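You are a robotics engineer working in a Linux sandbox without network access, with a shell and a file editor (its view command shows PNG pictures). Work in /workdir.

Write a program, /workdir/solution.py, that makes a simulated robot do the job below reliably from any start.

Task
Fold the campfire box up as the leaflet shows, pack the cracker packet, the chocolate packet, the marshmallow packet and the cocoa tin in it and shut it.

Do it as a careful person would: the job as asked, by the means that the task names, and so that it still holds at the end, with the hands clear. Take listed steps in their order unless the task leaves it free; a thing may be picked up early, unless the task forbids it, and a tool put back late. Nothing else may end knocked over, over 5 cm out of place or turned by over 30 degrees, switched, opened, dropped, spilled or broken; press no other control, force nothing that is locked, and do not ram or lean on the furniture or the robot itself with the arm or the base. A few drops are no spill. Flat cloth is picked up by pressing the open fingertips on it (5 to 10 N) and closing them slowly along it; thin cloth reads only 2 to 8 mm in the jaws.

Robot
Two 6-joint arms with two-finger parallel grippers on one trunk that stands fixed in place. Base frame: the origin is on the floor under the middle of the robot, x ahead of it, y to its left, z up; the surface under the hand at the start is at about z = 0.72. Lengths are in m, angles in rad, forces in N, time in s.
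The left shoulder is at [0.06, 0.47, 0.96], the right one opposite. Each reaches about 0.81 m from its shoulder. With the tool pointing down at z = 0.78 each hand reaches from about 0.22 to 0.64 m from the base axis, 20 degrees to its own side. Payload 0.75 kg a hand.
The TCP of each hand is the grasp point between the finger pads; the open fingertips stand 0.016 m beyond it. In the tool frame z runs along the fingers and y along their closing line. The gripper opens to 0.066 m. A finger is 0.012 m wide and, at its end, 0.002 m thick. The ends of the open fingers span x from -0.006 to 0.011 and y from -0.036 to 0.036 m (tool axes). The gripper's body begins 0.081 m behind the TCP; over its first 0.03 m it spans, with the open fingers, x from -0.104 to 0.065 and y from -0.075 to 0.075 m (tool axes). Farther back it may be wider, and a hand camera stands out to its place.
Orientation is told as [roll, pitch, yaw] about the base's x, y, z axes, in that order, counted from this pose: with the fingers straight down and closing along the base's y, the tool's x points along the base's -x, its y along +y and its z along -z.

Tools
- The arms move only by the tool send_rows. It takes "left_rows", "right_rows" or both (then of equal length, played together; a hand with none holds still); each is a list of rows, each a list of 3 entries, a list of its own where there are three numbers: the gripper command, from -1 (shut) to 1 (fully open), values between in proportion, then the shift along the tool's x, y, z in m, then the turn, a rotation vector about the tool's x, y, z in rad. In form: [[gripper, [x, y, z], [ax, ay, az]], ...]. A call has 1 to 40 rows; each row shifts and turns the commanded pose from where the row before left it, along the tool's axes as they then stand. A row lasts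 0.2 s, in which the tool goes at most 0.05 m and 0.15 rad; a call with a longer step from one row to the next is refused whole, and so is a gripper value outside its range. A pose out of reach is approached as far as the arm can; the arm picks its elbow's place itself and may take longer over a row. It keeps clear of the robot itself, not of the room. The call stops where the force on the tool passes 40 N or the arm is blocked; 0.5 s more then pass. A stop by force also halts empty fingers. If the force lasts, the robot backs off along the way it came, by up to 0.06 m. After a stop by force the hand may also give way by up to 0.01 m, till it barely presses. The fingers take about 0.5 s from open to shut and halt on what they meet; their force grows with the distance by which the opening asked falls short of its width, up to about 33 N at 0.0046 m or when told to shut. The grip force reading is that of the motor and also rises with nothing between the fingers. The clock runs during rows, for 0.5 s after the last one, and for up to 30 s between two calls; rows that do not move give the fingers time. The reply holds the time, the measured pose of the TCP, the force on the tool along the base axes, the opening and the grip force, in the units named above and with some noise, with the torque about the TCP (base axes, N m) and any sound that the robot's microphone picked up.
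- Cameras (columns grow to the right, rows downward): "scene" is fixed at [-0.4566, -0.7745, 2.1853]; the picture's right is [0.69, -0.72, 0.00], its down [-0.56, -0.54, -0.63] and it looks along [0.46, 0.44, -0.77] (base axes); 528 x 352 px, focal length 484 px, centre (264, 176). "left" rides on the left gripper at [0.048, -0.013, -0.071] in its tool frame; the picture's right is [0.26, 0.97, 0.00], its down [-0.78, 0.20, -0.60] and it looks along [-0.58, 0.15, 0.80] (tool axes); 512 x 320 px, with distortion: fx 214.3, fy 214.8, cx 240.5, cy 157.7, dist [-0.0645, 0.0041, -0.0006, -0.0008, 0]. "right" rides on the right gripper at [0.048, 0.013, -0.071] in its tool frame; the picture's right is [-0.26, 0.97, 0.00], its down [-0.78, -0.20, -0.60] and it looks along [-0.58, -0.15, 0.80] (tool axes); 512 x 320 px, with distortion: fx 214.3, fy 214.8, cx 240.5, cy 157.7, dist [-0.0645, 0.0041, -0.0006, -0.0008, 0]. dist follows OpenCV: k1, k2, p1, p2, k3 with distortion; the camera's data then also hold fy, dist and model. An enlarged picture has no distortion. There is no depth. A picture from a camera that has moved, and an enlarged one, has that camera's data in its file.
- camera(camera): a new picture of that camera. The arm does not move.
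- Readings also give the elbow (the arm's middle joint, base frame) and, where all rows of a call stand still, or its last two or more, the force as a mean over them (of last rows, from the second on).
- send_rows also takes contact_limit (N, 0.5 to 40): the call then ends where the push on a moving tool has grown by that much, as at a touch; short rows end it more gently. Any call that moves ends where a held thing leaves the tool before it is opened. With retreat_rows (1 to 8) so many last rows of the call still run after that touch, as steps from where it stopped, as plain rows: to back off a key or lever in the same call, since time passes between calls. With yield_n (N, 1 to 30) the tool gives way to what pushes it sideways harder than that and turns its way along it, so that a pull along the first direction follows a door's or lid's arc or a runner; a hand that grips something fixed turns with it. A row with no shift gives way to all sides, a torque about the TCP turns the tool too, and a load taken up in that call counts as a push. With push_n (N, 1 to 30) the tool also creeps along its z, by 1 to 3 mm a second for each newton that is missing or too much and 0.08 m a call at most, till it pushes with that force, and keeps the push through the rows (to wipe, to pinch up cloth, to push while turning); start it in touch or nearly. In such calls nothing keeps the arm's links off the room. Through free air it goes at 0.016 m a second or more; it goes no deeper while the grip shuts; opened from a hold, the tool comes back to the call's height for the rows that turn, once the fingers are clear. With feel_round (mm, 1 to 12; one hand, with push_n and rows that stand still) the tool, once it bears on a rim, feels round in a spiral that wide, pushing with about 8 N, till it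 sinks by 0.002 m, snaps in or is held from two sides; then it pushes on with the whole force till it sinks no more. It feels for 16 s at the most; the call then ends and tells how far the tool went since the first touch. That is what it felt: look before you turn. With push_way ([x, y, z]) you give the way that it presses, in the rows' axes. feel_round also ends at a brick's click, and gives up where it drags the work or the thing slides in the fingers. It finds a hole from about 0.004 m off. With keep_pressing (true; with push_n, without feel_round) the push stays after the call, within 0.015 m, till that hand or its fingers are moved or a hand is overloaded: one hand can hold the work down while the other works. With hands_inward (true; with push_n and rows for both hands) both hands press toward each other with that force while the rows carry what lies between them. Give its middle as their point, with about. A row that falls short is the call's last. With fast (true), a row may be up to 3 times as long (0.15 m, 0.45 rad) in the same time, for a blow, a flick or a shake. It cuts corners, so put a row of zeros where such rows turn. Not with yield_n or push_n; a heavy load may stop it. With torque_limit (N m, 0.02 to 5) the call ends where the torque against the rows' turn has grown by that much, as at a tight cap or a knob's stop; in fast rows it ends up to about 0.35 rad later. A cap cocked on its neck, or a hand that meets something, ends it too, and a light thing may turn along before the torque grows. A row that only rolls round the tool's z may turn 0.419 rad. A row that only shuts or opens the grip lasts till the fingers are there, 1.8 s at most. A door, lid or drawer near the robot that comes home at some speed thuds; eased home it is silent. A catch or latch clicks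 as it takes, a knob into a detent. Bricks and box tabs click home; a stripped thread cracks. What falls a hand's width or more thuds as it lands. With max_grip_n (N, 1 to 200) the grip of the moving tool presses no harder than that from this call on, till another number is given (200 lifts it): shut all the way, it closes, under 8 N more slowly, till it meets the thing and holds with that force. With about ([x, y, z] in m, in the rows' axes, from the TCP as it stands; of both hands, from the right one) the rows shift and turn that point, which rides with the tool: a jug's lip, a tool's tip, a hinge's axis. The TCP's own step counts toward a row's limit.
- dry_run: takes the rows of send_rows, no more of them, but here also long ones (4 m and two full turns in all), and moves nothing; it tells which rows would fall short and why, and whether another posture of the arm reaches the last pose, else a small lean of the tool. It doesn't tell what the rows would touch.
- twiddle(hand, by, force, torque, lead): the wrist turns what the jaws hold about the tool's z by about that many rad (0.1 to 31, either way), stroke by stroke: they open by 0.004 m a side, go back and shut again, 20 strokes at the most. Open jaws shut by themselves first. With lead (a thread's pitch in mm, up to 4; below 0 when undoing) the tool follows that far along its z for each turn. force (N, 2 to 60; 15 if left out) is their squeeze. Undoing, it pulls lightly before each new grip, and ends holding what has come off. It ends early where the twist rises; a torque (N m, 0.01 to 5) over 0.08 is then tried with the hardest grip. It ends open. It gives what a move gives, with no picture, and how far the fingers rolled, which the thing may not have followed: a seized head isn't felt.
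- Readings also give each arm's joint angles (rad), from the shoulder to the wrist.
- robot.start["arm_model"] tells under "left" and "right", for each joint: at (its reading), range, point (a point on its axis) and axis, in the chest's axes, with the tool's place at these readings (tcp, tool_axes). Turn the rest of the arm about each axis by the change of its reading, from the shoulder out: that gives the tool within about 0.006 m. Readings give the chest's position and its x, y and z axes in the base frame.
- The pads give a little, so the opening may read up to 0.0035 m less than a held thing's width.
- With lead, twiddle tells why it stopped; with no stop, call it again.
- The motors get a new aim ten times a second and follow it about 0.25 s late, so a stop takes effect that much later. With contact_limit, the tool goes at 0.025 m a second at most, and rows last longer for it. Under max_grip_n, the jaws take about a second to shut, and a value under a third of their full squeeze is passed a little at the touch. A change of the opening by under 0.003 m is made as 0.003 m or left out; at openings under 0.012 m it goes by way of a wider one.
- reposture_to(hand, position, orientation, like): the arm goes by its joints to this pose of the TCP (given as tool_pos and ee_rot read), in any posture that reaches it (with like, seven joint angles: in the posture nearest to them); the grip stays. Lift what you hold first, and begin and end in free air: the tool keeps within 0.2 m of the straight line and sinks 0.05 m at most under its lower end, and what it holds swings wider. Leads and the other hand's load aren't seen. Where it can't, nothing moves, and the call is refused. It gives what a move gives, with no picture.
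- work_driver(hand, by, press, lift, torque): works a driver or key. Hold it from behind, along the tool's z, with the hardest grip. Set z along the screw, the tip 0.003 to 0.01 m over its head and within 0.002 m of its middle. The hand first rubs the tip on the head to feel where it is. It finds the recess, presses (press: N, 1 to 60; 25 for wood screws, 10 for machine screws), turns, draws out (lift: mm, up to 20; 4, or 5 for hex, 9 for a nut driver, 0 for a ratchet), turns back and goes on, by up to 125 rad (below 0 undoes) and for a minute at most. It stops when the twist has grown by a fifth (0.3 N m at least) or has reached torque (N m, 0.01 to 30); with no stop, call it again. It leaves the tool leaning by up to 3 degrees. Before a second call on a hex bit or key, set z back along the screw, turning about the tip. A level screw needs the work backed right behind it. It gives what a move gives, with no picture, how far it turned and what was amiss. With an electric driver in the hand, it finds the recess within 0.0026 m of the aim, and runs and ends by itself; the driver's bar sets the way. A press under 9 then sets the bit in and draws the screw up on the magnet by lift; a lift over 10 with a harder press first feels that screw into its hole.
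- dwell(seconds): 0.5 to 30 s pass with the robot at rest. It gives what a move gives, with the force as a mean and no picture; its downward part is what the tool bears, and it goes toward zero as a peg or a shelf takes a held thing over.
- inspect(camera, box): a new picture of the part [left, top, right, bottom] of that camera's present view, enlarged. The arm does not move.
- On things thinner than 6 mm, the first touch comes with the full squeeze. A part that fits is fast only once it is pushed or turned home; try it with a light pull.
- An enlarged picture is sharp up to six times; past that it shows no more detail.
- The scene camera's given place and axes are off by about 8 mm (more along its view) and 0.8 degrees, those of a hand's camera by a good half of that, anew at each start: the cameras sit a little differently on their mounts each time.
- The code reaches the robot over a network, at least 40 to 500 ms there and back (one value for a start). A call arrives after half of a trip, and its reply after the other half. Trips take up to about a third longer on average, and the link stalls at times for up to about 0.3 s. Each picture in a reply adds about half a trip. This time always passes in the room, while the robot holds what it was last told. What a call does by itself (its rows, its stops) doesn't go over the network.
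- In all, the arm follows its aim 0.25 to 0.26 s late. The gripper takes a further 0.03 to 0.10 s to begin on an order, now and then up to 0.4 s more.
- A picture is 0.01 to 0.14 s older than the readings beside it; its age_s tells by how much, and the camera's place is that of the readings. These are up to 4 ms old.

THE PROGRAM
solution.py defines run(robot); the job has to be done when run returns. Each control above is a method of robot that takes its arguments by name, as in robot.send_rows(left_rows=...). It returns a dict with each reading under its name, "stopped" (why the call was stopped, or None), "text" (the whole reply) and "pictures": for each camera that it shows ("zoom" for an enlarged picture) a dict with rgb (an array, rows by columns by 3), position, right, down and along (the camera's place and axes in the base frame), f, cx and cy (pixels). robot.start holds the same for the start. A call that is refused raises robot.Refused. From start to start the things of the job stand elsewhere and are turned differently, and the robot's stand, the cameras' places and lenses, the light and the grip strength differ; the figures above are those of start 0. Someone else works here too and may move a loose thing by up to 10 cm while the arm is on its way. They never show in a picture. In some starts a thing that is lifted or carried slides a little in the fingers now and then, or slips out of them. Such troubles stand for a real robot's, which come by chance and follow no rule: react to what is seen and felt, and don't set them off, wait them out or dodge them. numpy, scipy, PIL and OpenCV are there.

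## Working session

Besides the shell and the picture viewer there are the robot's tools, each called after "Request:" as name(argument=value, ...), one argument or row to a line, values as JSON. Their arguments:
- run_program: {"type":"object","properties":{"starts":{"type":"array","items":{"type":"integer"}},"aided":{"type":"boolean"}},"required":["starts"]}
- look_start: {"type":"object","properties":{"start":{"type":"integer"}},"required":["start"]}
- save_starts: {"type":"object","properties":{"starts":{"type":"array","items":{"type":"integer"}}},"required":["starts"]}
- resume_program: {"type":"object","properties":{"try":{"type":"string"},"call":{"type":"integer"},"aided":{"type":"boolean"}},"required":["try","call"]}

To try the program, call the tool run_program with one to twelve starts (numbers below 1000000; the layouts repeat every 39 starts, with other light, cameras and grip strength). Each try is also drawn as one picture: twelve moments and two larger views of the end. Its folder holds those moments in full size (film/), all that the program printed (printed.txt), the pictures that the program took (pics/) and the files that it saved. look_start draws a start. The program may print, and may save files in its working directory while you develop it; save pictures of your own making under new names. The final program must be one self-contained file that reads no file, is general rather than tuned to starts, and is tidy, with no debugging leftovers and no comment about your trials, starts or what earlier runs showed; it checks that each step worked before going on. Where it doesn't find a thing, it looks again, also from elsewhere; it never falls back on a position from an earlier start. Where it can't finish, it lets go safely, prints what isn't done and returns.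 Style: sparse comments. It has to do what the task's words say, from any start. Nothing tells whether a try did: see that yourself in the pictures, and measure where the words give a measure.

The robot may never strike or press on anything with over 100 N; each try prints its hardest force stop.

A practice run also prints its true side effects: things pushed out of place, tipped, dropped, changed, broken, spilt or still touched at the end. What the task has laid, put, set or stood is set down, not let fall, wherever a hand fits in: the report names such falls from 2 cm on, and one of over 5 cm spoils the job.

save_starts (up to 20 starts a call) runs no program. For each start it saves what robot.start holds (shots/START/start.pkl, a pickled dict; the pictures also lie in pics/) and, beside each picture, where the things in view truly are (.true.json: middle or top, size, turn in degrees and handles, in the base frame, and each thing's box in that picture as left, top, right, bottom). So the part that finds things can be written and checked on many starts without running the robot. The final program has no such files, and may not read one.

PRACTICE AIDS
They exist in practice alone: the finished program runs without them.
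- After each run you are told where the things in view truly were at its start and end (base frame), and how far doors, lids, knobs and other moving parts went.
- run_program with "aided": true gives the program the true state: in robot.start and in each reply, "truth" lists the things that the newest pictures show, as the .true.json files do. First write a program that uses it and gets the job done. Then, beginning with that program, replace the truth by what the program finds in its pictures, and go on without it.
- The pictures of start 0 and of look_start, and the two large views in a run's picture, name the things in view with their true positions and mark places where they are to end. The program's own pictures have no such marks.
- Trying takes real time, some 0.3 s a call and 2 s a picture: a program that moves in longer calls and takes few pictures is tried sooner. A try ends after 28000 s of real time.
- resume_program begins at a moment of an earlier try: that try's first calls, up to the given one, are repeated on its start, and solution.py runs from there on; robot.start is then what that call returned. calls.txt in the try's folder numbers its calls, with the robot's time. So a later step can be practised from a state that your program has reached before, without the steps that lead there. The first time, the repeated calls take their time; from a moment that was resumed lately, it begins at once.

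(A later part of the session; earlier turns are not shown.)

Request:
run_program(
  starts=[396,403,405,410,411,412,413,414,415,416,417,418],
  aided=true,
)

```text
start 396: the program ran to its end; ended at 4226 s after 2186 calls; force stops 0; side effects: none; picture: runs/094_start396/film.png
truly, at the start (base frame, m): campfire box middle [0.332, 0.004, 0.721], turned -21.0 degrees; cracker packet middle [0.589, -0.322, 0.734], turned -29.0 degrees; campfire box inside top [0.333, 0.006, 0.723], turned -21.0 degrees; chocolate packet middle [0.419, -0.282, 0.729], turned 28.0 degrees; marshmallow packet middle [0.315, 0.385, 0.734], turned -87.0 degrees; cocoa tin middle [0.625, 0.285, 0.734], turned -95.0 degrees; campfire box lid middle [0.41, 0.208, 0.721], turned to 0.0 degrees (shut 90.0, open 0.0); campfire box back wall middle [0.372, 0.108, 0.721], turned to -0.0 degrees (shut 90.0, open 0.0); campfire box left lid wing middle [0.312, 0.249, 0.721], turned to 0.0 degrees (shut 90.0, open 0.0); campfire box left back ear middle [0.263, 0.149, 0.721], turned to 0.0 degrees (shut 90.0, open 0.0); campfire box lid flap middle [0.447, 0.303, 0.721], turned to 0.0 degrees (shut 90.0, open 0.0); campfire box right lid wing middle [0.511, 0.173, 0.721], turned to 0.0 degrees (shut 90.0, open 0.0); campfire box right back ear middle [0.481, 0.066, 0.721], turned to 0.0 degrees (shut 90.0, open 0.0); campfire box right front ear middle [0.401, -0.143, 0.721], turned to -0.0 degrees (shut 90.0, open 0.0); campfire box wall top middle [0.282, -0.127, 0.721], turned to -0.0 degrees (shut 90.0, open 0.0); campfire box inner wall middle [0.272, -0.153, 0.721], turned to -0.0 degrees (shut 90.0, open 0.0)
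truly, at the end (base frame, m): campfire box middle [0.406, -0.078, 0.721], turned -2.0 degrees; cracker packet middle [0.381, -0.032, 0.737], turned -1.0 degrees; campfire box inside top [0.406, -0.076, 0.723], turned -2.0 degrees; chocolate packet middle [0.441, -0.096, 0.732], turned 0.0 degrees; marshmallow packet middle [0.366, -0.095, 0.737], turned 179.0 degrees; cocoa tin middle [0.459, -0.039, 0.737], turned -136.0 degrees; campfire box wall top middle [0.403, -0.161, 0.772], turned to 89.6 degrees (shut 90.0, open 0.0); campfire box left side middle [0.314, -0.075, 0.747], turned to 89.6 degrees (shut 90.0, open 0.0); campfire box front wall middle [0.403, -0.165, 0.747], turned to 89.4 degrees (shut 90.0, open 0.0); campfire box inner wall middle [0.403, -0.157, 0.747], turned to 89.6 degrees (shut 90.0, open 0.0); campfire box left lid wing middle [0.323, 0.085, 0.827], turned to 88.2 degrees (shut 90.0, open 0.0); campfire box right front ear middle [0.465, -0.163, 0.747], turned to 89.6 degrees (shut 90.0, open 0.0); campfire box left back ear middle [0.345, 0.009, 0.747], turned to 87.8 degrees (shut 90.0, open 0.0); campfire box lid flap middle [0.413, 0.13, 0.901], turned to 58.6 degrees (shut 90.0, open 0.0); campfire box right side middle [0.497, -0.081, 0.747], turned to 89.9 degrees (shut 90.0, open 0.0); campfire box lid middle [0.411, 0.097, 0.814], turned to 31.0 degrees (shut 90.0, open 0.0)
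truly, parts that move: campfire box lid turns from 90 (shut) to 0 (open) degrees: 0 at the start, -2.2 to 64.8 on the way, 31 at the end; campfire box back wall turns from 90 (shut) to 0 (open) degrees: -0 at the start, -0.5 to 60.7 on the way, 43.7 at the end; campfire box left lid wing turns from 90 (shut) to 0 (open) degrees: 0 at the start, 0 to 152.4 on the way, 88.2 at the end; campfire box left back ear turns from 90 (shut) to 0 (open) degrees: 0 at the start, -24.2 to 168.3 on the way, 87.8 at the end; campfire box lid flap turns from 90 (shut) to 0 (open) degrees: 0 at the start, 0 to 107.5 on the way, 58.6 at the end; campfire box right lid wing turns from 90 (shut) to 0 (open) degrees: 0 at the start, 0 to 158.9 on the way, 94.8 at the end; campfire box right back ear turns from 90 (shut) to 0 (open) degrees: 0 at the start, -67 to 172 on the way, 90.9 at the end; campfire box right front ear turns from 90 (shut) to 0 (open) degrees: -0 at the start, -66.7 to 172 on the way, 89.6 at the end

start 403: the program ran to its end; ended at 2063 s after 974 calls; force stops 0; side effects: none; picture: runs/094_start403/film.png
truly, at the start (base frame, m): campfire box middle [0.466, 0.004, 0.721], turned -3.0 degrees; cracker packet middle [0.642, -0.325, 0.734], turned 53.0 degrees; campfire box inside top [0.466, 0.006, 0.723], turned -3.0 degrees; chocolate packet middle [0.383, -0.305, 0.729], turned -78.0 degrees; marshmallow packet middle [0.656, 0.338, 0.734], turned -101.0 degrees; cocoa tin middle [0.354, 0.445, 0.734], turned -46.0 degrees; campfire box left lid wing middle [0.372, 0.231, 0.721], turned to 0.0 degrees (shut 90.0, open 0.0); campfire box left front ear middle [0.344, -0.102, 0.721], turned to -0.0 degrees (shut 90.0, open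 0.0); campfire box left back ear middle [0.356, 0.122, 0.721], turned to 0.0 degrees (shut 90.0, open 0.0); campfire box lid middle [0.478, 0.222, 0.721], turned to 0.0 degrees (shut 90.0, open 0.0); campfire box back wall middle [0.472, 0.116, 0.721], turned to -0.0 degrees (shut 90.0, open 0.0); campfire box inner wall middle [0.457, -0.164, 0.721], turned to -0.0 degrees (shut 90.0, open 0.0); campfire box wall top middle [0.459, -0.136, 0.721], turned to -0.0 degrees (shut 90.0, open 0.0); campfire box front wall middle [0.46, -0.107, 0.721], turned to -0.0 degrees (shut 90.0, open 0.0); campfire box left side middle [0.35, 0.011, 0.721], turned to 0.0 degrees (shut 90.0, open 0.0); campfire box lid flap middle [0.484, 0.324, 0.721], turned to 0.0 degrees (shut 90.0, open 0.0)
truly, at the end (base frame, m): campfire box middle [0.408, -0.02, 0.721], turned 0.0 degrees; cracker packet middle [0.385, 0.018, 0.737], turned -1.0 degrees; campfire box inside top [0.408, -0.018, 0.723], turned 0.0 degrees; chocolate packet middle [0.437, -0.05, 0.732], turned -1.0 degrees; cocoa tin middle [0.464, 0.011, 0.737], turned -107.0 degrees; campfire box left lid wing middle [0.322, -0.015, 0.75], turned to 93.5 degrees (shut 90.0, open 0.0); campfire box left side middle [0.316, -0.019, 0.747], turned to 89.4 degrees (shut 90.0, open 0.0); campfire box back wall middle [0.408, 0.068, 0.747], turned to 87.6 degrees (shut 90.0, open 0.0); long log middle [0.344, -0.94, 0.729], turned 0.0 degrees; campfire box lid middle [0.408, -0.013, 0.769], turned to 93.8 degrees (shut 90.0, open 0.0)
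truly, parts that move: campfire box left lid wing turns from 90 (shut) to 0 (open) degrees: 0 at the start, 0 to 157.2 on the way, 93.5 at the end; campfire box left front ear turns from 90 (shut) to 0 (open) degrees: -0 at the start, -40.1 to 167.6 on the way, 89.6 at the end; campfire box left back ear turns from 90 (shut) to 0 (open) degrees: 0 at the start, -40.6 to 159.4 on the way, 89.4 at the end; campfire box lid turns from 90 (shut) to 0 (open) degrees: 0 at the start, -0.1 to 93.8 on the way, 93.8 at the end; campfire box back wall turns from 90 (shut) to 0 (open) degrees: -0 at the start, -0.7 to 90.5 on the way, 87.6 at the end; campfire box inner wall turns from 90 (shut) to 0 (open) degrees: -0 at the start, -0 to 109.5 on the way, 87.6 at the end; campfire box wall top turns from 90 (shut) to 0 (open) degrees: -0 at the start, -0 to 98.2 on the way, 91.6 at the end; campfire box front wall turns from 90 (shut) to 0 (open) degrees: -0 at the start, -0 to 90.9 on the way, 89.4 at the end

start 405: the program ran to its end; ended at 3611 s after 1727 calls; force stops 1, the hardest at 46 N; side effects: none; picture: runs/094_start405/film.png
truly, at the start (base frame, m): campfire box middle [0.458, -0.087, 0.721], turned 20.0 degrees; cracker packet middle [0.554, -0.34, 0.734], turned 70.0 degrees; campfire box inside top [0.458, -0.085, 0.723], turned 20.0 degrees; chocolate packet middle [0.341, -0.371, 0.729], turned -70.0 degrees; marshmallow packet middle [0.679, 0.362, 0.734], turned 122.0 degrees; cocoa tin middle [0.421, 0.321, 0.734], turned 165.0 degrees; campfire box lid middle [0.383, 0.118, 0.721], turned to 0.0 degrees (shut 90.0, open 0.0); campfire box lid flap middle [0.348, 0.214, 0.721], turned to 0.0 degrees (shut 90.0,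 open 0.0); campfire box right lid wing middle [0.482, 0.158, 0.721], turned to 0.0 degrees (shut 90.0, open 0.0); campfire box left lid wing middle [0.282, 0.085, 0.721], turned to 0.0 degrees (shut 90.0, open 0.0); campfire box back wall middle [0.42, 0.018, 0.721], turned to -0.0 degrees (shut 90.0, open 0.0); campfire box right back ear middle [0.529, 0.058, 0.721], turned to 0.0 degrees (shut 90.0, open 0.0); campfire box left side middle [0.348, -0.127, 0.721], turned to 0.0 degrees (shut 90.0, open 0.0); campfire box left back ear middle [0.311, -0.022, 0.721], turned to 0.0 degrees (shut 90.0, open 0.0); campfire box left front ear middle [0.387, -0.232, 0.721], turned to -0.0 degrees (shut 90.0, open 0.0); campfire box front wall middle [0.496, -0.192, 0.721], turned to -0.0 degrees (shut 90.0, open 0.0)
truly, at the end (base frame, m): campfire box middle [0.407, -0.017, 0.721], turned -2.0 degrees; cracker packet middle [0.384, 0.022, 0.737], turned 178.0 degrees; campfire box inside top [0.407, -0.015, 0.723], turned -2.0 degrees; chocolate packet middle [0.438, -0.042, 0.732], turned -2.0 degrees; marshmallow packet middle [0.357, -0.047, 0.737], turned 178.0 degrees; cocoa tin middle [0.46, 0.015, 0.737], turned -137.0 degrees; campfire box left side middle [0.316, -0.014, 0.747], turned to 90.0 degrees (shut 90.0, open 0.0); campfire box left lid wing middle [0.32, -0.01, 0.75], turned to 89.9 degrees (shut 90.0, open 0.0); campfire box wall top middle [0.405, -0.101, 0.771], turned to 91.1 degrees (shut 90.0, open 0.0); campfire box front wall middle [0.404, -0.104, 0.747], turned to 89.4 degrees (shut 90.0, open 0.0); campfire box inner wall middle [0.405, -0.097, 0.747], turned to 88.1 degrees (shut 90.0, open 0.0); campfire box lid flap middle [0.405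, -0.092, 0.748], turned to 86.1 degrees (shut 90.0, open 0.0); campfire box lid middle [0.407, -0.01, 0.77], turned to 93.6 degrees (shut 90.0, open 0.0); campfire box left back ear middle [0.346, 0.068, 0.746], turned to 89.5 degrees (shut 90.0, open 0.0)
truly, parts that move: campfire box lid turns from 90 (shut) to 0 (open) degrees: 0 at the start, -1.2 to 93.6 on the way, 93.6 at the end; campfire box lid flap turns from 90 (shut) to 0 (open) degrees: 0 at the start, 0 to 110.9 on the way, 86.1 at the end; campfire box right lid wing turns from 90 (shut) to 0 (open) degrees: 0 at the start, 0 to 158.7 on the way, 94.3 at the end; campfire box left lid wing turns from 90 (shut) to 0 (open) degrees: 0 at the start, 0 to 157.4 on the way, 89.9 at the end; campfire box back wall turns from 90 (shut) to 0 (open) degrees: -0 at the start, -0.5 to 90.5 on the way, 87.6 at the end; campfire box right back ear turns from 90 (shut) to 0 (open) degrees: 0 at the start, -24.7 to 172 on the way, 89.4 at the end; campfire box left side turns from 90 (shut) to 0 (open) degrees: 0 at the start, 0 to 158.9 on the way, 90 at the end; campfire box left back ear turns from 90 (shut) to 0 (open) degrees: 0 at the start, -67.3 to 165.1 on the way, 89.5 at the end

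start 410: the program ran to its end; ended at 2262 s after 1197 calls; force stops 0; side effects: none; picture: runs/094_start410/film.png
truly, at the start (base frame, m): campfire box middle [0.46, -0.149, 0.721], turned 12.0 degrees; cracker packet middle [0.687, -0.315, 0.734], turned -157.0 degrees; campfire box inside top [0.459, -0.147, 0.723], turned 12.0 degrees; chocolate packet middle [0.37, -0.401, 0.729], turned 119.0 degrees; marshmallow packet middle [0.471, 0.347, 0.734], turned -118.0 degrees; cocoa tin middle [0.328, 0.217, 0.734], turned 98.0 degrees; campfire box left side middle [0.345, -0.173, 0.721], turned to 0.0 degrees (shut 90.0, open 0.0); campfire box left front ear middle [0.368, -0.283, 0.721], turned to -0.0 degrees (shut 90.0, open 0.0); campfire box front wall middle [0.482, -0.258, 0.721], turned to -0.0 degrees (shut 90.0, open 0.0); campfire box left lid wing middle [0.31, 0.046, 0.721], turned to 0.0 degrees (shut 90.0, open 0.0); campfire box wall top middle [0.488, -0.286, 0.721], turned to -0.0 degrees (shut 90.0, open 0.0); campfire box left back ear middle [0.323, -0.064, 0.721], turned to 0.0 degrees (shut 90.0, open 0.0); campfire box lid middle [0.415, 0.065, 0.721], turned to 0.0 degrees (shut 90.0, open 0.0); campfire box inner wall middle [0.494, -0.314, 0.721], turned to -0.0 degrees (shut 90.0, open 0.0); campfire box lid flap middle [0.395, 0.165, 0.721], turned to 0.0 degrees (shut 90.0, open 0.0); campfire box back wall middle [0.437, -0.039, 0.721], turned to -0.0 degrees (shut 90.0, open 0.0)
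truly, at the end (base frame, m): campfire box middle [0.402, -0.022, 0.721], turned 1.0 degrees; cracker packet middle [0.376, 0.012, 0.737], turned -178.0 degrees; campfire box inside top [0.402, -0.021, 0.723], turned 1.0 degrees; chocolate packet middle [0.431, -0.05, 0.732], turned -179.0 degrees; cocoa tin middle [0.455, 0.012, 0.737], turned 34.0 degrees; campfire box left side middle [0.31, -0.024, 0.747], turned to 89.4 degrees (shut 90.0, open 0.0); campfire box left lid wing middle [0.316, -0.019, 0.751], turned to 92.2 degrees (shut 90.0, open 0.0); campfire box wall top middle [0.403, -0.106, 0.771], turned to 90.7 degrees (shut 90.0, open 0.0); campfire box front wall middle [0.403, -0.109, 0.747], turned to 89.4 degrees (shut 90.0, open 0.0); campfire box inner wall middle [0.403, -0.102, 0.747], turned to 88.5 degrees (shut 90.0, open 0.0); campfire box lid flap middle [0.403, -0.097, 0.748], turned to 86.4 degrees (shut 90.0, open 0.0); campfire box lid middle [0.402, -0.015, 0.77], turned to 93.4 degrees (shut 90.0, open 0.0); scrap tray middle [0.39, 0.94, 0.731], turned 0.0 degrees; campfire box left back ear middle [0.337, 0.06, 0.747], turned to 89.4 degrees (shut 90.0, open 0.0)
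truly, parts that move: campfire box left side turns from 90 (shut) to 0 (open) degrees: 0 at the start, 0 to 150.7 on the way, 89.4 at the end; campfire box left front ear turns from 90 (shut) to 0 (open) degrees: -0 at the start, -39.6 to 170 on the way, 89.6 at the end; campfire box front wall turns from 90 (shut) to 0 (open) degrees: -0 at the start, -0 to 90.8 on the way, 89.4 at the end; campfire box left lid wing turns from 90 (shut) to 0 (open) degrees: 0 at the start, 0 to 155.5 on the way, 92.2 at the end; campfire box wall top turns from 90 (shut) to 0 (open) degrees: -0 at the start, -0 to 98 on the way, 90.7 at the end; campfire box left back ear turns from 90 (shut) to 0 (open) degrees: 0 at the start, -40 to 163 on the way, 89.4 at the end; campfire box lid turns from 90 (shut) to 0 (open) degrees: 0 at the start, -0.1 to 93.4 on the way, 93.4 at the end; campfire box inner wall turns from 90 (shut) to 0 (open) degrees: -0 at the start, -0 to 109.5 on the way, 88.5 at the end

start 411: the program ran to its end; ended at 2515 s after 1220 calls; force stops 0; side effects: none; picture: runs/094_start411/film.png
truly, at the start (base frame, m): campfire box middle [0.413, -0.077, 0.721], turned 7.0 degrees; cracker packet middle [0.683, -0.37, 0.734], turned 39.0 degrees; campfire box inside top [0.413, -0.076, 0.723], turned 7.0 degrees; chocolate packet middle [0.454, -0.346, 0.729], turned -92.0 degrees; marshmallow packet middle [0.404, 0.392, 0.734], turned -12.0 degrees; cocoa tin middle [0.524, 0.312, 0.734], turned 164.0 degrees; campfire box lid middle [0.385, 0.139, 0.721], turned to 0.0 degrees (shut 90.0, open 0.0); campfire box front wall middle [0.427, -0.188, 0.721], turned to -0.0 degrees (shut 90.0, open 0.0); campfire box wall top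 middle [0.431, -0.216, 0.721], turned to -0.0 degrees (shut 90.0, open 0.0); campfire box inner wall middle [0.434, -0.244, 0.721], turned to -0.0 degrees (shut 90.0, open 0.0); campfire box back wall middle [0.399, 0.034, 0.721], turned to -0.0 degrees (shut 90.0, open 0.0); campfire box right lid wing middle [0.49, 0.156, 0.721], turned to 0.0 degrees (shut 90.0, open 0.0); campfire box left front ear middle [0.311, -0.204, 0.721], turned to -0.0 degrees (shut 90.0, open 0.0); campfire box left lid wing middle [0.279, 0.129, 0.721], turned to 0.0 degrees (shut 90.0, open 0.0); campfire box lid flap middle [0.372, 0.24, 0.721], turned to 0.0 degrees (shut 90.0, open 0.0); campfire box right back ear middle [0.514, 0.048, 0.721], turned to 0.0 degrees (shut 90.0, open 0.0)
truly, at the end (base frame, m): campfire box middle [0.4, -0.014, 0.721], turned -1.0 degrees; cracker packet middle [0.377, 0.029, 0.737], turned 0.0 degrees; campfire box inside top [0.4, -0.012, 0.723], turned -1.0 degrees; chocolate packet middle [0.433, -0.039, 0.732], turned 177.0 degrees; cocoa tin middle [0.456, 0.026, 0.737], turned 74.0 degrees; campfire box left back ear middle [0.338, 0.071, 0.747], turned to 89.4 degrees (shut 90.0, open 0.0); campfire box left side middle [0.308, -0.013, 0.747], turned to 89.9 degrees (shut 90.0, open 0.0); campfire box back wall middle [0.401, 0.074, 0.747], turned to 87.6 degrees (shut 90.0, open 0.0); campfire box lid middle [0.4, -0.007, 0.77], turned to 93.3 degrees (shut 90.0, open 0.0)
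truly, parts that move: campfire box lid turns from 90 (shut) to 0 (open) degrees: 0 at the start, -1.3 to 93.3 on the way, 93.3 at the end; campfire box front wall turns from 90 (shut) to 0 (open) degrees: -0 at the start, -0 to 91.3 on the way, 89.5 at the end; campfire box wall top turns from 90 (shut) to 0 (open) degrees: -0 at the start, -0 to 98.2 on the way, 94.2 at the end; campfire box inner wall turns from 90 (shut) to 0 (open) degrees: -0 at the start, -0.2 to 109.3 on the way, 85 at the end; campfire box back wall turns from 90 (shut) to 0 (open) degrees: -0 at the start, -0.7 to 90.5 on the way, 87.6 at the end; campfire box right lid wing turns from 90 (shut) to 0 (open) degrees: 0 at the start, 0 to 160 on the way, 95.1 at the end; campfire box left front ear turns from 90 (shut) to 0 (open) degrees: -0 at the start, -43.8 to 157.8 on the way, 89.6 at the end; campfire box left lid wing turns from 90 (shut) to 0 (open) degrees: 0 at the start, 0 to 157.6 on the way, 93.7 at the end

start 412: the program ran to its end; ended at 2676 s after 1357 calls; force stops 0; side effects: none; picture: runs/094_start412/film.png
truly, at the start (base frame, m): campfire box middle [0.448, -0.009, 0.721], turned -16.0 degrees; cracker packet middle [0.609, -0.299, 0.734], turned -127.0 degrees; campfire box inside top [0.448, -0.007, 0.723], turned -16.0 degrees; chocolate packet middle [0.373, -0.282, 0.729], turned 161.0 degrees; marshmallow packet middle [0.426, 0.408, 0.734], turned 63.0 degrees; cocoa tin middle [0.338, 0.205, 0.734], turned -164.0 degrees; campfire box left back ear middle [0.367, 0.131, 0.721], turned to 0.0 degrees (shut 90.0, open 0.0); campfire box left lid wing middle [0.408, 0.234, 0.721], turned to 0.0 degrees (shut 90.0, open 0.0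); campfire box back wall middle [0.479, 0.098, 0.721], turned to -0.0 degrees (shut 90.0, open 0.0); campfire box lid middle [0.509, 0.2, 0.721], turned to 0.0 degrees (shut 90.0, open 0.0); campfire box left side middle [0.336, 0.024, 0.721], turned to 0.0 degrees (shut 90.0, open 0.0); campfire box left front ear middle [0.304, -0.084, 0.721], turned to -0.0 degrees (shut 90.0, open 0.0); campfire box front wall middle [0.416, -0.116, 0.721], turned to -0.0 degrees (shut 90.0, open 0.0); campfire box wall top middle [0.408, -0.143, 0.721], turned to -0.0 degrees (shut 90.0, open 0.0); campfire box inner wall middle [0.4, -0.17, 0.721], turned to -0.0 degrees (shut 90.0, open 0.0); campfire box lid flap middle [0.538, 0.298, 0.721], turned to 0.0 degrees (shut 90.0, open 0.0)
truly, at the end (base frame, m): campfire box middle [0.394, -0.012, 0.721], turned 1.0 degrees; cracker packet middle [0.37, 0.025, 0.737], turned -179.0 degrees; campfire box inside top [0.394, -0.01, 0.723], turned 1.0 degrees; chocolate packet middle [0.426, -0.038, 0.732], turned -179.0 degrees; marshmallow packet middle [0.346, -0.044, 0.737], turned 1.0 degrees; cocoa tin middle [0.445, 0.023, 0.737], turned -103.0 degrees; campfire box left back ear middle [0.33, 0.071, 0.747], turned to 89.4 degrees (shut 90.0, open 0.0); campfire box left lid wing middle [0.308, -0.009, 0.752], turned to 92.7 degrees (shut 90.0, open 0.0); campfire box left side middle [0.303, -0.013, 0.747], turned to 89.6 degrees (shut 90.0, open 0.0); campfire box back wall middle [0.393, 0.076, 0.747], turned to 87.5 degrees (shut 90.0, open 0.0); long log middle [0.294, -0.94, 0.729], turned 0.0 degrees; campfire box lid middle [0.394, -0.004, 0.771], turned to 92.5 degrees (shut 90.0, open 0.0)
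truly, parts that move: campfire box left back ear turns from 90 (shut) to 0 (open) degrees: 0 at the start, -27.8 to 169.9 on the way, 89.4 at the end; campfire box left lid wing turns from 90 (shut) to 0 (open) degrees: 0 at the start, 0 to 155.6 on the way, 92.7 at the end; campfire box back wall turns from 90 (shut) to 0 (open) degrees: -0 at the start, -0.8 to 90.5 on the way, 87.5 at the end; campfire box lid turns from 90 (shut) to 0 (open) degrees: 0 at the start, -1.3 to 92.5 on the way, 92.5 at the end; campfire box left side turns from 90 (shut) to 0 (open) degrees: 0 at the start, 0 to 147.9 on the way, 89.6 at the end; campfire box left front ear turns from 90 (shut) to 0 (open) degrees: -0 at the start, -27.8 to 159.5 on the way, 89.6 at the end; campfire box front wall turns from 90 (shut) to 0 (open) degrees: -0 at the start, -0 to 91.3 on the way, 89.4 at the end; campfire box wall top turns from 90 (shut) to 0 (open) degrees: -0 at the start, -0 to 98.3 on the way, 90.6 at the end

start 413: the program ran to its end; ended at 2536 s after 1206 calls; force stops 0; side effects: none; picture: runs/094_start413/film.png
truly, at the start (base frame, m): campfire box middle [0.433, -0.18, 0.721], turned 12.0 degrees; cracker packet middle [0.62, -0.39, 0.734], turned -171.0 degrees; campfire box inside top [0.433, -0.178, 0.723], turned 12.0 degrees; chocolate packet middle [0.348, -0.451, 0.729], turned -152.0 degrees; marshmallow packet middle [0.496, 0.197, 0.734], turned 70.0 degrees; cocoa tin middle [0.378, 0.217, 0.734], turned -47.0 degrees; campfire box lid middle [0.386, 0.033, 0.721], turned to 0.0 degrees (shut 90.0, open 0.0); campfire box lid flap middle [0.364, 0.133, 0.721], turned to 0.0 degrees (shut 90.0, open 0.0); campfire box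 right lid wing middle [0.489, 0.059, 0.721], turned to 0.0 degrees (shut 90.0, open 0.0); campfire box left lid wing middle [0.281, 0.014, 0.721], turned to 0.0 degrees (shut 90.0, open 0.0); campfire box back wall middle [0.409, -0.071, 0.721], turned to -0.0 degrees (shut 90.0, open 0.0); campfire box left front ear middle [0.344, -0.315, 0.721], turned to -0.0 degrees (shut 90.0, open 0.0); campfire box right back ear middle [0.523, -0.046, 0.721], turned to 0.0 degrees (shut 90.0, open 0.0); campfire box left side middle [0.319, -0.205, 0.721], turned to 0.0 degrees (shut 90.0, open 0.0); campfire box front wall middle [0.457, -0.289, 0.721], turned to -0.0 degrees (shut 90.0, open 0.0); campfire box wall top middle [0.463, -0.317, 0.721], turned to -0.0 degrees (shut 90.0, open 0.0)
truly, at the end (base frame, m): campfire box middle [0.402, -0.019, 0.721], turned -2.0 degrees; cracker packet middle [0.377, 0.019, 0.737], turned 178.0 degrees; chocolate packet middle [0.432, -0.048, 0.732], turned -2.0 degrees; marshmallow packet middle [0.354, -0.052, 0.737], turned -2.0 degrees; cocoa tin middle [0.459, 0.014, 0.737], turned -82.0 degrees; campfire box left side middle [0.31, -0.016, 0.747], turned to 89.5 degrees (shut 90.0, open 0.0); campfire box wall top middle [0.399, -0.103, 0.771], turned to 91.8 degrees (shut 90.0, open 0.0); campfire box front wall middle [0.399, -0.106, 0.747], turned to 89.4 degrees (shut 90.0, open 0.0); campfire box lid flap middle [0.399, -0.095, 0.75], turned to 86.9 degrees (shut 90.0, open 0.0); campfire box inner wall middle [0.399, -0.099, 0.747], turned to 87.4 degrees (shut 90.0, open 0.0); scrap tray middle [0.44, 0.89, 0.731], turned 0.0 degrees; campfire box lid middle [0.402, -0.012, 0.771], turned to 92.8 degrees (shut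 90.0, open 0.0); campfire box left back ear middle [0.341, 0.066, 0.747], turned to 89.4 degrees (shut 90.0, open 0.0)
truly, parts that move: campfire box lid turns from 90 (shut) to 0 (open) degrees: 0 at the start, -1 to 92.8 on the way, 92.8 at the end; campfire box lid flap turns from 90 (shut) to 0 (open) degrees: 0 at the start, 0 to 102.7 on the way, 86.9 at the end; campfire box right lid wing turns from 90 (shut) to 0 (open) degrees: 0 at the start, 0 to 151.3 on the way, 90.1 at the end; campfire box left lid wing turns from 90 (shut) to 0 (open) degrees: 0 at the start, 0 to 159.9 on the way, 94.8 at the end; campfire box back wall turns from 90 (shut) to 0 (open) degrees: -0 at the start, -1.2 to 90.5 on the way, 87.5 at the end; campfire box left front ear turns from 90 (shut) to 0 (open) degrees: -0 at the start, -56.2 to 168.1 on the way, 89.6 at the end; campfire box right back ear turns from 90 (shut) to 0 (open) degrees: 0 at the start, -73.6 to 172 on the way, 89.4 at the end; campfire box left side turns from 90 (shut) to 0 (open) degrees: 0 at the start, 0 to 155.5 on the way, 89.5 at the end

start 414: the program ran to its end; ended at 2755 s after 1492 calls; force stops 0; side effects: none; picture: runs/094_start414/film.png
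truly, at the start (base frame, m): campfire box middle [0.46, -0.153, 0.721], turned 11.0 degrees; cracker packet middle [0.534, -0.449, 0.734], turned 62.0 degrees; campfire box inside top [0.46, -0.151, 0.723], turned 11.0 degrees; chocolate packet middle [0.405, -0.446, 0.729], turned 59.0 degrees; marshmallow packet middle [0.545, 0.243, 0.734], turned 174.0 degrees; cocoa tin middle [0.404, 0.264, 0.734], turned 13.0 degrees; campfire box inner wall middle [0.491, -0.318, 0.721], turned to -0.0 degrees (shut 90.0, open 0.0); campfire box wall top middle [0.486, -0.291, 0.721], turned to -0.0 degrees (shut 90.0, open 0.0); campfire box front wall middle [0.481, -0.263, 0.721], turned to -0.0 degrees (shut 90.0, open 0.0); campfire box left front ear middle [0.366, -0.285, 0.721], turned to -0.0 degrees (shut 90.0, open 0.0); campfire box right front ear middle [0.595, -0.242, 0.721], turned to -0.0 degrees (shut 90.0, open 0.0); campfire box left lid wing middle [0.314, 0.045, 0.721], turned to 0.0 degrees (shut 90.0, open 0.0); campfire box lid middle [0.42, 0.062, 0.721], turned to 0.0 degrees (shut 90.0, open 0.0); campfire box lid flap middle [0.401, 0.162, 0.721], turned to 0.0 degrees (shut 90.0, open 0.0); campfire box left side middle [0.345, -0.174, 0.721], turned to 0.0 degrees (shut 90.0, open 0.0); campfire box left back ear middle [0.325, -0.065, 0.721], turned to 0.0 degrees (shut 90.0, open 0.0)
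truly, at the end (base frame, m): campfire box middle [0.404, -0.014, 0.721], turned -1.0 degrees; cracker packet middle [0.381, 0.022, 0.737], turned -1.0 degrees; chocolate packet middle [0.436, -0.04, 0.732], turned 180.0 degrees; campfire box left side middle [0.313, -0.012, 0.747], turned to 89.9 degrees (shut 90.0, open 0.0); campfire box left lid wing middle [0.318, -0.009, 0.752], turned to 93.1 degrees (shut 90.0, open 0.0); campfire box wall top middle [0.403, -0.097, 0.772], turned to 90.3 degrees (shut 90.0, open 0.0); scrap tray middle [0.44, 0.89, 0.731], turned 0.0 degrees; campfire box front wall middle [0.403, -0.1, 0.747], turned to 89.4 degrees (shut 90.0, open 0.0); campfire box lid flap middle [0.403, -0.089, 0.75], turned to 86.9 degrees (shut 90.0, open 0.0); campfire box lid middle [0.404, -0.007, 0.771], turned to 92.8 degrees (shut 90.0, open 0.0); campfire box left back ear middle [0.342, 0.071, 0.747], turned to 89.4 degrees (shut 90.0, open 0.0)
truly, parts that move: campfire box inner wall turns from 90 (shut) to 0 (open) degrees: -0 at the start, -0 to 110.8 on the way, 88.9 at the end; campfire box wall top turns from 90 (shut) to 0 (open) degrees: -0 at the start, -0 to 98.3 on the way, 90.3 at the end; campfire box front wall turns from 90 (shut) to 0 (open) degrees: -0 at the start, -0.1 to 91.1 on the way, 89.4 at the end; campfire box left front ear turns from 90 (shut) to 0 (open) degrees: -0 at the start, -46 to 160.3 on the way, 89.6 at the end; campfire box right front ear turns from 90 (shut) to 0 (open) degrees: -0 at the start, -57.5 to 172 on the way, 89.6 at the end; campfire box left lid wing turns from 90 (shut) to 0 (open) degrees: 0 at the start, 0 to 158 on the way, 93.1 at the end; campfire box lid turns from 90 (shut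) to 0 (open) degrees: 0 at the start, -2.6 to 92.8 on the way, 92.8 at the end; campfire box lid flap turns from 90 (shut) to 0 (open) degrees: 0 at the start, 0 to 108.6 on the way, 86.9 at the end

start 415: the program ran to its end; ended at 2386 s after 1152 calls; force stops 1, the hardest at 40 N; side effects: none; picture: runs/094_start415/film.png
truly, at the start (base frame, m): campfire box middle [0.418, 0.075, 0.721], turned -25.0 degrees; cracker packet middle [0.647, -0.273, 0.734], turned -175.0 degrees; campfire box inside top [0.418, 0.076, 0.723], turned -25.0 degrees; chocolate packet middle [0.495, -0.23, 0.729], turned -138.0 degrees; marshmallow packet middle [0.656, 0.47, 0.734], turned 42.0 degrees; cocoa tin middle [0.414, 0.443, 0.734], turned 9.0 degrees; campfire box left back ear middle [0.359, 0.225, 0.721], turned to 0.0 degrees (shut 90.0, open 0.0); campfire box left lid wing middle [0.414, 0.321, 0.721], turned to 0.0 degrees (shut 90.0, open 0.0); campfire box back wall middle [0.465, 0.176, 0.721], turned to -0.0 degrees (shut 90.0, open 0.0); campfire box lid middle [0.51, 0.273, 0.721], turned to 0.0 degrees (shut 90.0, open 0.0); campfire box left side middle [0.312, 0.124, 0.721], turned to 0.0 degrees (shut 90.0, open 0.0); campfire box wall top middle [0.359, -0.052, 0.721], turned to -0.0 degrees (shut 90.0, open 0.0); campfire box inner wall middle [0.347, -0.078, 0.721], turned to -0.0 degrees (shut 90.0, open 0.0); campfire box front wall middle [0.371, -0.027, 0.721], turned to -0.0 degrees (shut 90.0, open 0.0); campfire box left front ear middle [0.265, 0.022, 0.721], turned to -0.0 degrees (shut 90.0, open 0.0); campfire box right front ear middle [0.476, -0.076, 0.721], turned to -0.0 degrees (shut 90.0, open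 0.0)
truly, at the end (base frame, m): campfire box middle [0.389, -0.008, 0.721], turned 1.0 degrees; cracker packet middle [0.364, 0.027, 0.737], turned -179.0 degrees; campfire box inside top [0.389, -0.006, 0.723], turned 1.0 degrees; chocolate packet middle [0.421, -0.034, 0.732], turned -179.0 degrees; marshmallow packet middle [0.344, -0.038, 0.737], turned 1.0 degrees; cocoa tin middle [0.445, 0.028, 0.737], turned -21.0 degrees; short log middle [0.575, -0.89, 0.729], turned 0.0 degrees; long log middle [0.394, -0.89, 0.729], turned 0.0 degrees
truly, parts that move: campfire box left back ear turns from 90 (shut) to 0 (open) degrees: 0 at the start, -44.5 to 159.7 on the way, 89.4 at the end; campfire box left lid wing turns from 90 (shut) to 0 (open) degrees: 0 at the start, 0 to 152.8 on the way, 90.9 at the end; campfire box back wall turns from 90 (shut) to 0 (open) degrees: -0 at the start, -0.9 to 90.5 on the way, 87.5 at the end; campfire box lid turns from 90 (shut) to 0 (open) degrees: 0 at the start, 0 to 92.8 on the way, 92.8 at the end; campfire box left side turns from 90 (shut) to 0 (open) degrees: 0 at the start, 0 to 152.1 on the way, 89.4 at the end; campfire box wall top turns from 90 (shut) to 0 (open) degrees: -0 at the start, -0 to 98.2 on the way, 91.3 at the end; campfire box inner wall turns from 90 (shut) to 0 (open) degrees: -0 at the start, -0 to 108.7 on the way, 87.9 at the end; campfire box front wall turns from 90 (shut) to 0 (open) degrees: -0 at the start, -0 to 91.3 on the way, 89.4 at the end

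start 416: the program ran to its end; ended at 2482 s after 1131 calls; force stops 0; side effects: none; picture: runs/094_start416/film.png
truly, at the start (base frame, m): campfire box middle [0.47, 0.027, 0.721], turned 0.0 degrees; cracker packet middle [0.597, -0.326, 0.734], turned 37.0 degrees; campfire box inside top [0.47, 0.028, 0.723], turned 0.0 degrees; chocolate packet middle [0.24, -0.205, 0.729], turned -84.0 degrees; marshmallow packet middle [0.556, 0.467, 0.734], turned 87.0 degrees; cocoa tin middle [0.257, 0.416, 0.734], turned -74.0 degrees; campfire box lid middle [0.468, 0.245, 0.721], turned to 0.0 degrees (shut 90.0, open 0.0); campfire box lid flap middle [0.468, 0.347, 0.721], turned to 0.0 degrees (shut 90.0, open 0.0); campfire box left lid wing middle [0.362, 0.247, 0.721], turned to 0.0 degrees (shut 90.0, open 0.0); campfire box left front ear middle [0.354, -0.087, 0.721], turned to -0.0 degrees (shut 90.0, open 0.0); campfire box right lid wing middle [0.575, 0.249, 0.721], turned to 0.0 degrees (shut 90.0, open 0.0); campfire box back wall middle [0.469, 0.138, 0.721], turned to -0.0 degrees (shut 90.0, open 0.0); campfire box left side middle [0.353, 0.026, 0.721], turned to 0.0 degrees (shut 90.0, open 0.0); campfire box left back ear middle [0.353, 0.137, 0.721], turned to 0.0 degrees (shut 90.0, open 0.0); campfire box wall top middle [0.471, -0.114, 0.721], turned to -0.0 degrees (shut 90.0, open 0.0); campfire box front wall middle [0.471, -0.085, 0.721], turned to -0.0 degrees (shut 90.0, open 0.0)
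truly, at the end (base frame, m): campfire box middle [0.392, -0.003, 0.721], turned 0.0 degrees; cracker packet middle [0.367, 0.033, 0.737], turned 0.0 degrees; campfire box inside top [0.392, -0.001, 0.723], turned 0.0 degrees; chocolate packet middle [0.423, -0.028, 0.732], turned -180.0 degrees; cocoa tin middle [0.447, 0.031, 0.737], turned 166.0 degrees; short log middle [0.475, -0.89, 0.729], turned 0.0 degrees
truly, parts that move: campfire box lid turns from 90 (shut) to 0 (open) degrees: 0 at the start, -0.1 to 93.1 on the way, 93.1 at the end; campfire box lid flap turns from 90 (shut) to 0 (open) degrees: 0 at the start, 0 to 105.8 on the way, 86.6 at the end; campfire box left lid wing turns from 90 (shut) to 0 (open) degrees: 0 at the start, 0 to 152.5 on the way, 90.6 at the end; campfire box left front ear turns from 90 (shut) to 0 (open) degrees: -0 at the start, -60.5 to 165.9 on the way, 89.6 at the end; campfire box right lid wing turns from 90 (shut) to 0 (open) degrees: 0 at the start, 0 to 160.8 on the way, 94.5 at the end; campfire box back wall turns from 90 (shut) to 0 (open) degrees: -0 at the start, -0.5 to 90.5 on the way, 87.5 at the end; campfire box left side turns from 90 (shut) to 0 (open) degrees: 0 at the start, 0 to 156.8 on the way, 89.7 at the end; campfire box left back ear turns from 90 (shut) to 0 (open) degrees: 0 at the start, -60.9 to 162 on the way, 89.4 at the end

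start 417: the program ran to its end; ended at 2634 s after 1200 calls; force stops 0; side effects: none; picture: runs/094_start417/film.png
truly, at the start (base frame, m): campfire box middle [0.466, 0.033, 0.721], turned 169.0 degrees; cracker packet middle [0.55, -0.378, 0.734], turned 12.0 degrees; campfire box inside top [0.465, 0.032, 0.723], turned 169.0 degrees; chocolate packet middle [0.346, -0.366, 0.729], turned 147.0 degrees; marshmallow packet middle [0.717, 0.233, 0.734], turned 90.0 degrees; cocoa tin middle [0.458, 0.337, 0.734], turned -63.0 degrees; campfire box lid middle [0.423, -0.181, 0.721], turned to 0.0 degrees (shut 90.0, open 0.0); campfire box right lid wing middle [0.318, -0.163, 0.721], turned to 0.0 degrees (shut 90.0, open 0.0); campfire box back wall middle [0.444, -0.076, 0.721], turned to -0.0 degrees (shut 90.0, open 0.0); campfire box lid flap middle [0.403, -0.281, 0.721], turned to 0.0 degrees (shut 90.0, open 0.0); campfire box right back ear middle [0.33, -0.053, 0.721], turned to 0.0 degrees (shut 90.0, open 0.0); campfire box left lid wing middle [0.527, -0.205, 0.721], turned to 0.0 degrees (shut 90.0, open 0.0); campfire box right front ear middle [0.373, 0.166, 0.721], turned to -0.0 degrees (shut 90.0, open 0.0); campfire box left back ear middle [0.558, -0.099, 0.721], turned to 0.0 degrees (shut 90.0, open 0.0); campfire box right side middle [0.351, 0.056, 0.721], turned to 0.0 degrees (shut 90.0, open 0.0); campfire box front wall middle [0.487, 0.143, 0.721], turned to -0.0 degrees (shut 90.0, open 0.0)
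truly, at the end (base frame, m): campfire box middle [0.401, 0.004, 0.721], turned -179.0 degrees; campfire box right lid wing middle [0.315, -0.003, 0.751], turned to 93.5 degrees (shut 90.0, open 0.0); campfire box right side middle [0.309, 0.001, 0.747], turned to 89.7 degrees (shut 90.0, open 0.0); campfire box back wall middle [0.403, -0.084, 0.747], turned to 87.6 degrees (shut 90.0, open 0.0); campfire box lid middle [0.401, -0.003, 0.77], turned to 93.5 degrees (shut 90.0, open 0.0)
truly, parts that move: campfire box lid turns from 90 (shut) to 0 (open) degrees: 0 at the start, -1.2 to 93.5 on the way, 93.5 at the end; campfire box right lid wing turns from 90 (shut) to 0 (open) degrees: 0 at the start, 0 to 158.1 on the way, 93.5 at the end; campfire box back wall turns from 90 (shut) to 0 (open) degrees: -0 at the start, -0.7 to 90.5 on the way, 87.6 at the end; campfire box lid flap turns from 90 (shut) to 0 (open) degrees: 0 at the start, 0 to 107.1 on the way, 86.3 at the end; campfire box right back ear turns from 90 (shut) to 0 (open) degrees: 0 at the start, -29.9 to 162.8 on the way, 89.4 at the end; campfire box left lid wing turns from 90 (shut) to 0 (open) degrees: 0 at the start, 0 to 158.7 on the way, 93.5 at the end; campfire box right front ear turns from 90 (shut) to 0 (open) degrees: -0 at the start, -29.4 to 164.9 on the way, 89.6 at the end; campfire box left back ear turns from 90 (shut) to 0 (open) degrees: 0 at the start, -71.7 to 172 on the way, 89.5 at the end

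start 418: the program ran to its end; ended at 2229 s after 1212 calls; force stops 0; side effects: none; picture: runs/094_start418/film.png
truly, at the start (base frame, m): campfire box middle [0.407, -0.024, 0.721], turned 11.0 degrees; cracker packet middle [0.575, -0.434, 0.734], turned 157.0 degrees; campfire box inside top [0.406, -0.022, 0.723], turned 11.0 degrees; chocolate packet middle [0.339, -0.39, 0.729], turned -95.0 degrees; marshmallow packet middle [0.377, 0.411, 0.734], turned -23.0 degrees; cocoa tin middle [0.564, 0.265, 0.734], turned 177.0 degrees; campfire box inner wall middle [0.44, -0.189, 0.721], turned to -0.0 degrees (shut 90.0, open 0.0); campfire box wall top middle [0.434, -0.162, 0.721], turned to -0.0 degrees (shut 90.0, open 0.0); campfire box left front ear middle [0.315, -0.157, 0.721], turned to -0.0 degrees (shut 90.0, open 0.0); campfire box front wall middle [0.429, -0.134, 0.721], turned to -0.0 degrees (shut 90.0, open 0.0); campfire box right front ear middle [0.543, -0.111, 0.721], turned to -0.0 degrees (shut 90.0, open 0.0); campfire box back wall middle [0.385, 0.085, 0.721], turned to -0.0 degrees (shut 90.0, open 0.0); campfire box lid middle [0.364, 0.19, 0.721], turned to 0.0 degrees (shut 90.0, open 0.0); campfire box left lid wing middle [0.259, 0.172, 0.721], turned to 0.0 degrees (shut 90.0, open 0.0); campfire box left back ear middle [0.271, 0.062, 0.721], turned to 0.0 degrees (shut 90.0, open 0.0); campfire box left side middle [0.292, -0.047, 0.721], turned to 0.0 degrees (shut 90.0, open 0.0)
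truly, at the end (base frame, m): campfire box middle [0.393, -0.008, 0.721], turned 0.0 degrees; cracker packet middle [0.368, 0.027, 0.737], turned -179.0 degrees; campfire box inside top [0.393, -0.007, 0.723], turned 0.0 degrees; chocolate packet middle [0.425, -0.034, 0.732], turned 180.0 degrees; cocoa tin middle [0.447, 0.026, 0.737], turned 168.0 degrees; campfire box left lid wing middle [0.307, -0.004, 0.75], turned to 92.5 degrees (shut 90.0, open 0.0); campfire box left side middle [0.302, -0.008, 0.747], turned to 90.2 degrees (shut 90.0, open 0.0); campfire box back wall middle [0.393, 0.079, 0.747], turned to 87.5 degrees (shut 90.0, open 0.0); campfire box lid middle [0.393, -0.001, 0.77], turned to 93.5 degrees (shut 90.0, open 0.0)
truly, parts that move: campfire box inner wall turns from 90 (shut) to 0 (open) degrees: -0 at the start, -0.3 to 109.6 on the way, 88.8 at the end; campfire box wall top turns from 90 (shut) to 0 (open) degrees: -0 at the start, -0 to 98.4 on the way, 90.4 at the end; campfire box left front ear turns from 90 (shut) to 0 (open) degrees: -0 at the start, -39.8 to 159.3 on the way, 89.6 at the end; campfire box front wall turns from 90 (shut) to 0 (open) degrees: -0 at the start, -0 to 91.4 on the way, 89.4 at the end; campfire box right front ear turns from 90 (shut) to 0 (open) degrees: -0 at the start, -36.7 to 172 on the way, 89.6 at the end; campfire box back wall turns from 90 (shut) to 0 (open) degrees: -0 at the start, -0.3 to 90.5 on the way, 87.5 at the end; campfire box lid turns from 90 (shut) to 0 (open) degrees: 0 at the start, -1.4 to 93.5 on the way, 93.5 at the end; campfire box left lid wing turns from 90 (shut) to 0 (open) degrees: 0 at the start, 0 to 155.5 on the way, 92.5 at the end
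```

```bash
cd /workdir && dev/st 094
```

```text
094_start396: survey 37;make_room 110;raise_sides 401;tuck_ears 452;lock_front 567;trouble crease_lid Failed("cannot fold ('wing', -1)");trouble crease_lid Failed("cannot fold ('wing', -1)");crease_lid 1794;fill 1973;trouble shut Stopped('something is in the way');trouble shut Stopped('something is in the way');trouble shut Stopped('something is in the way');trouble shut Failed('the box has moved');GAVE UP shut the box has moved;
094_start403: survey 37;make_room 55;raise_sides 306;tuck_ears 357;lock_front 472;crease_lid 761;fill 896;shut 974;
094_start405: survey 37;make_room 92;raise_sides 553;tuck_ears 604;lock_front 724;trouble crease_lid Failed("cannot fold ('wing', 1)");crease_lid 1498;fill 1649;shut 1727;
094_start410: survey 37;make_room 101;raise_sides 419;tuck_ears 470;lock_front 603;crease_lid 976;fill 1119;shut 1197;
094_start411: survey 37;make_room 98;raise_sides 366;tuck_ears 418;lock_front 538;crease_lid 916;fill 1078;trouble shut Failed('the box has moved');shut 1220;
094_start412: survey 37;make_room 93;raise_sides 468;tuck_ears 519;lock_front 620;crease_lid 1137;fill 1279;shut 1357;
094_start413: survey 45;make_room 65;raise_sides 471;tuck_ears 522;lock_front 645;crease_lid 957;fill 1128;shut 1206;
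094_start414: survey 37;make_room 73;raise_sides 438;tuck_ears 489;lock_front 652;crease_lid 1200;fill 1343;trouble shut Stopped('something is in the way');shut 1492;
094_start415: survey 42;make_room 62;raise_sides 367;tuck_ears 418;lock_front 541;crease_lid 959;fill 1074;shut 1152;
094_start416: survey 37;make_room 55;raise_sides 364;tuck_ears 415;lock_front 540;crease_lid 906;fill 1053;shut 1131;
094_start417: survey 37;make_room 92;raise_sides 355;tuck_ears 406;lock_front 540;crease_lid 922;fill 1064;trouble shut Failed('the box has moved');shut 1200;
094_start418: survey 37;make_room 98;raise_sides 387;tuck_ears 439;lock_front 544;crease_lid 989;fill 1134;shut 1212;
```

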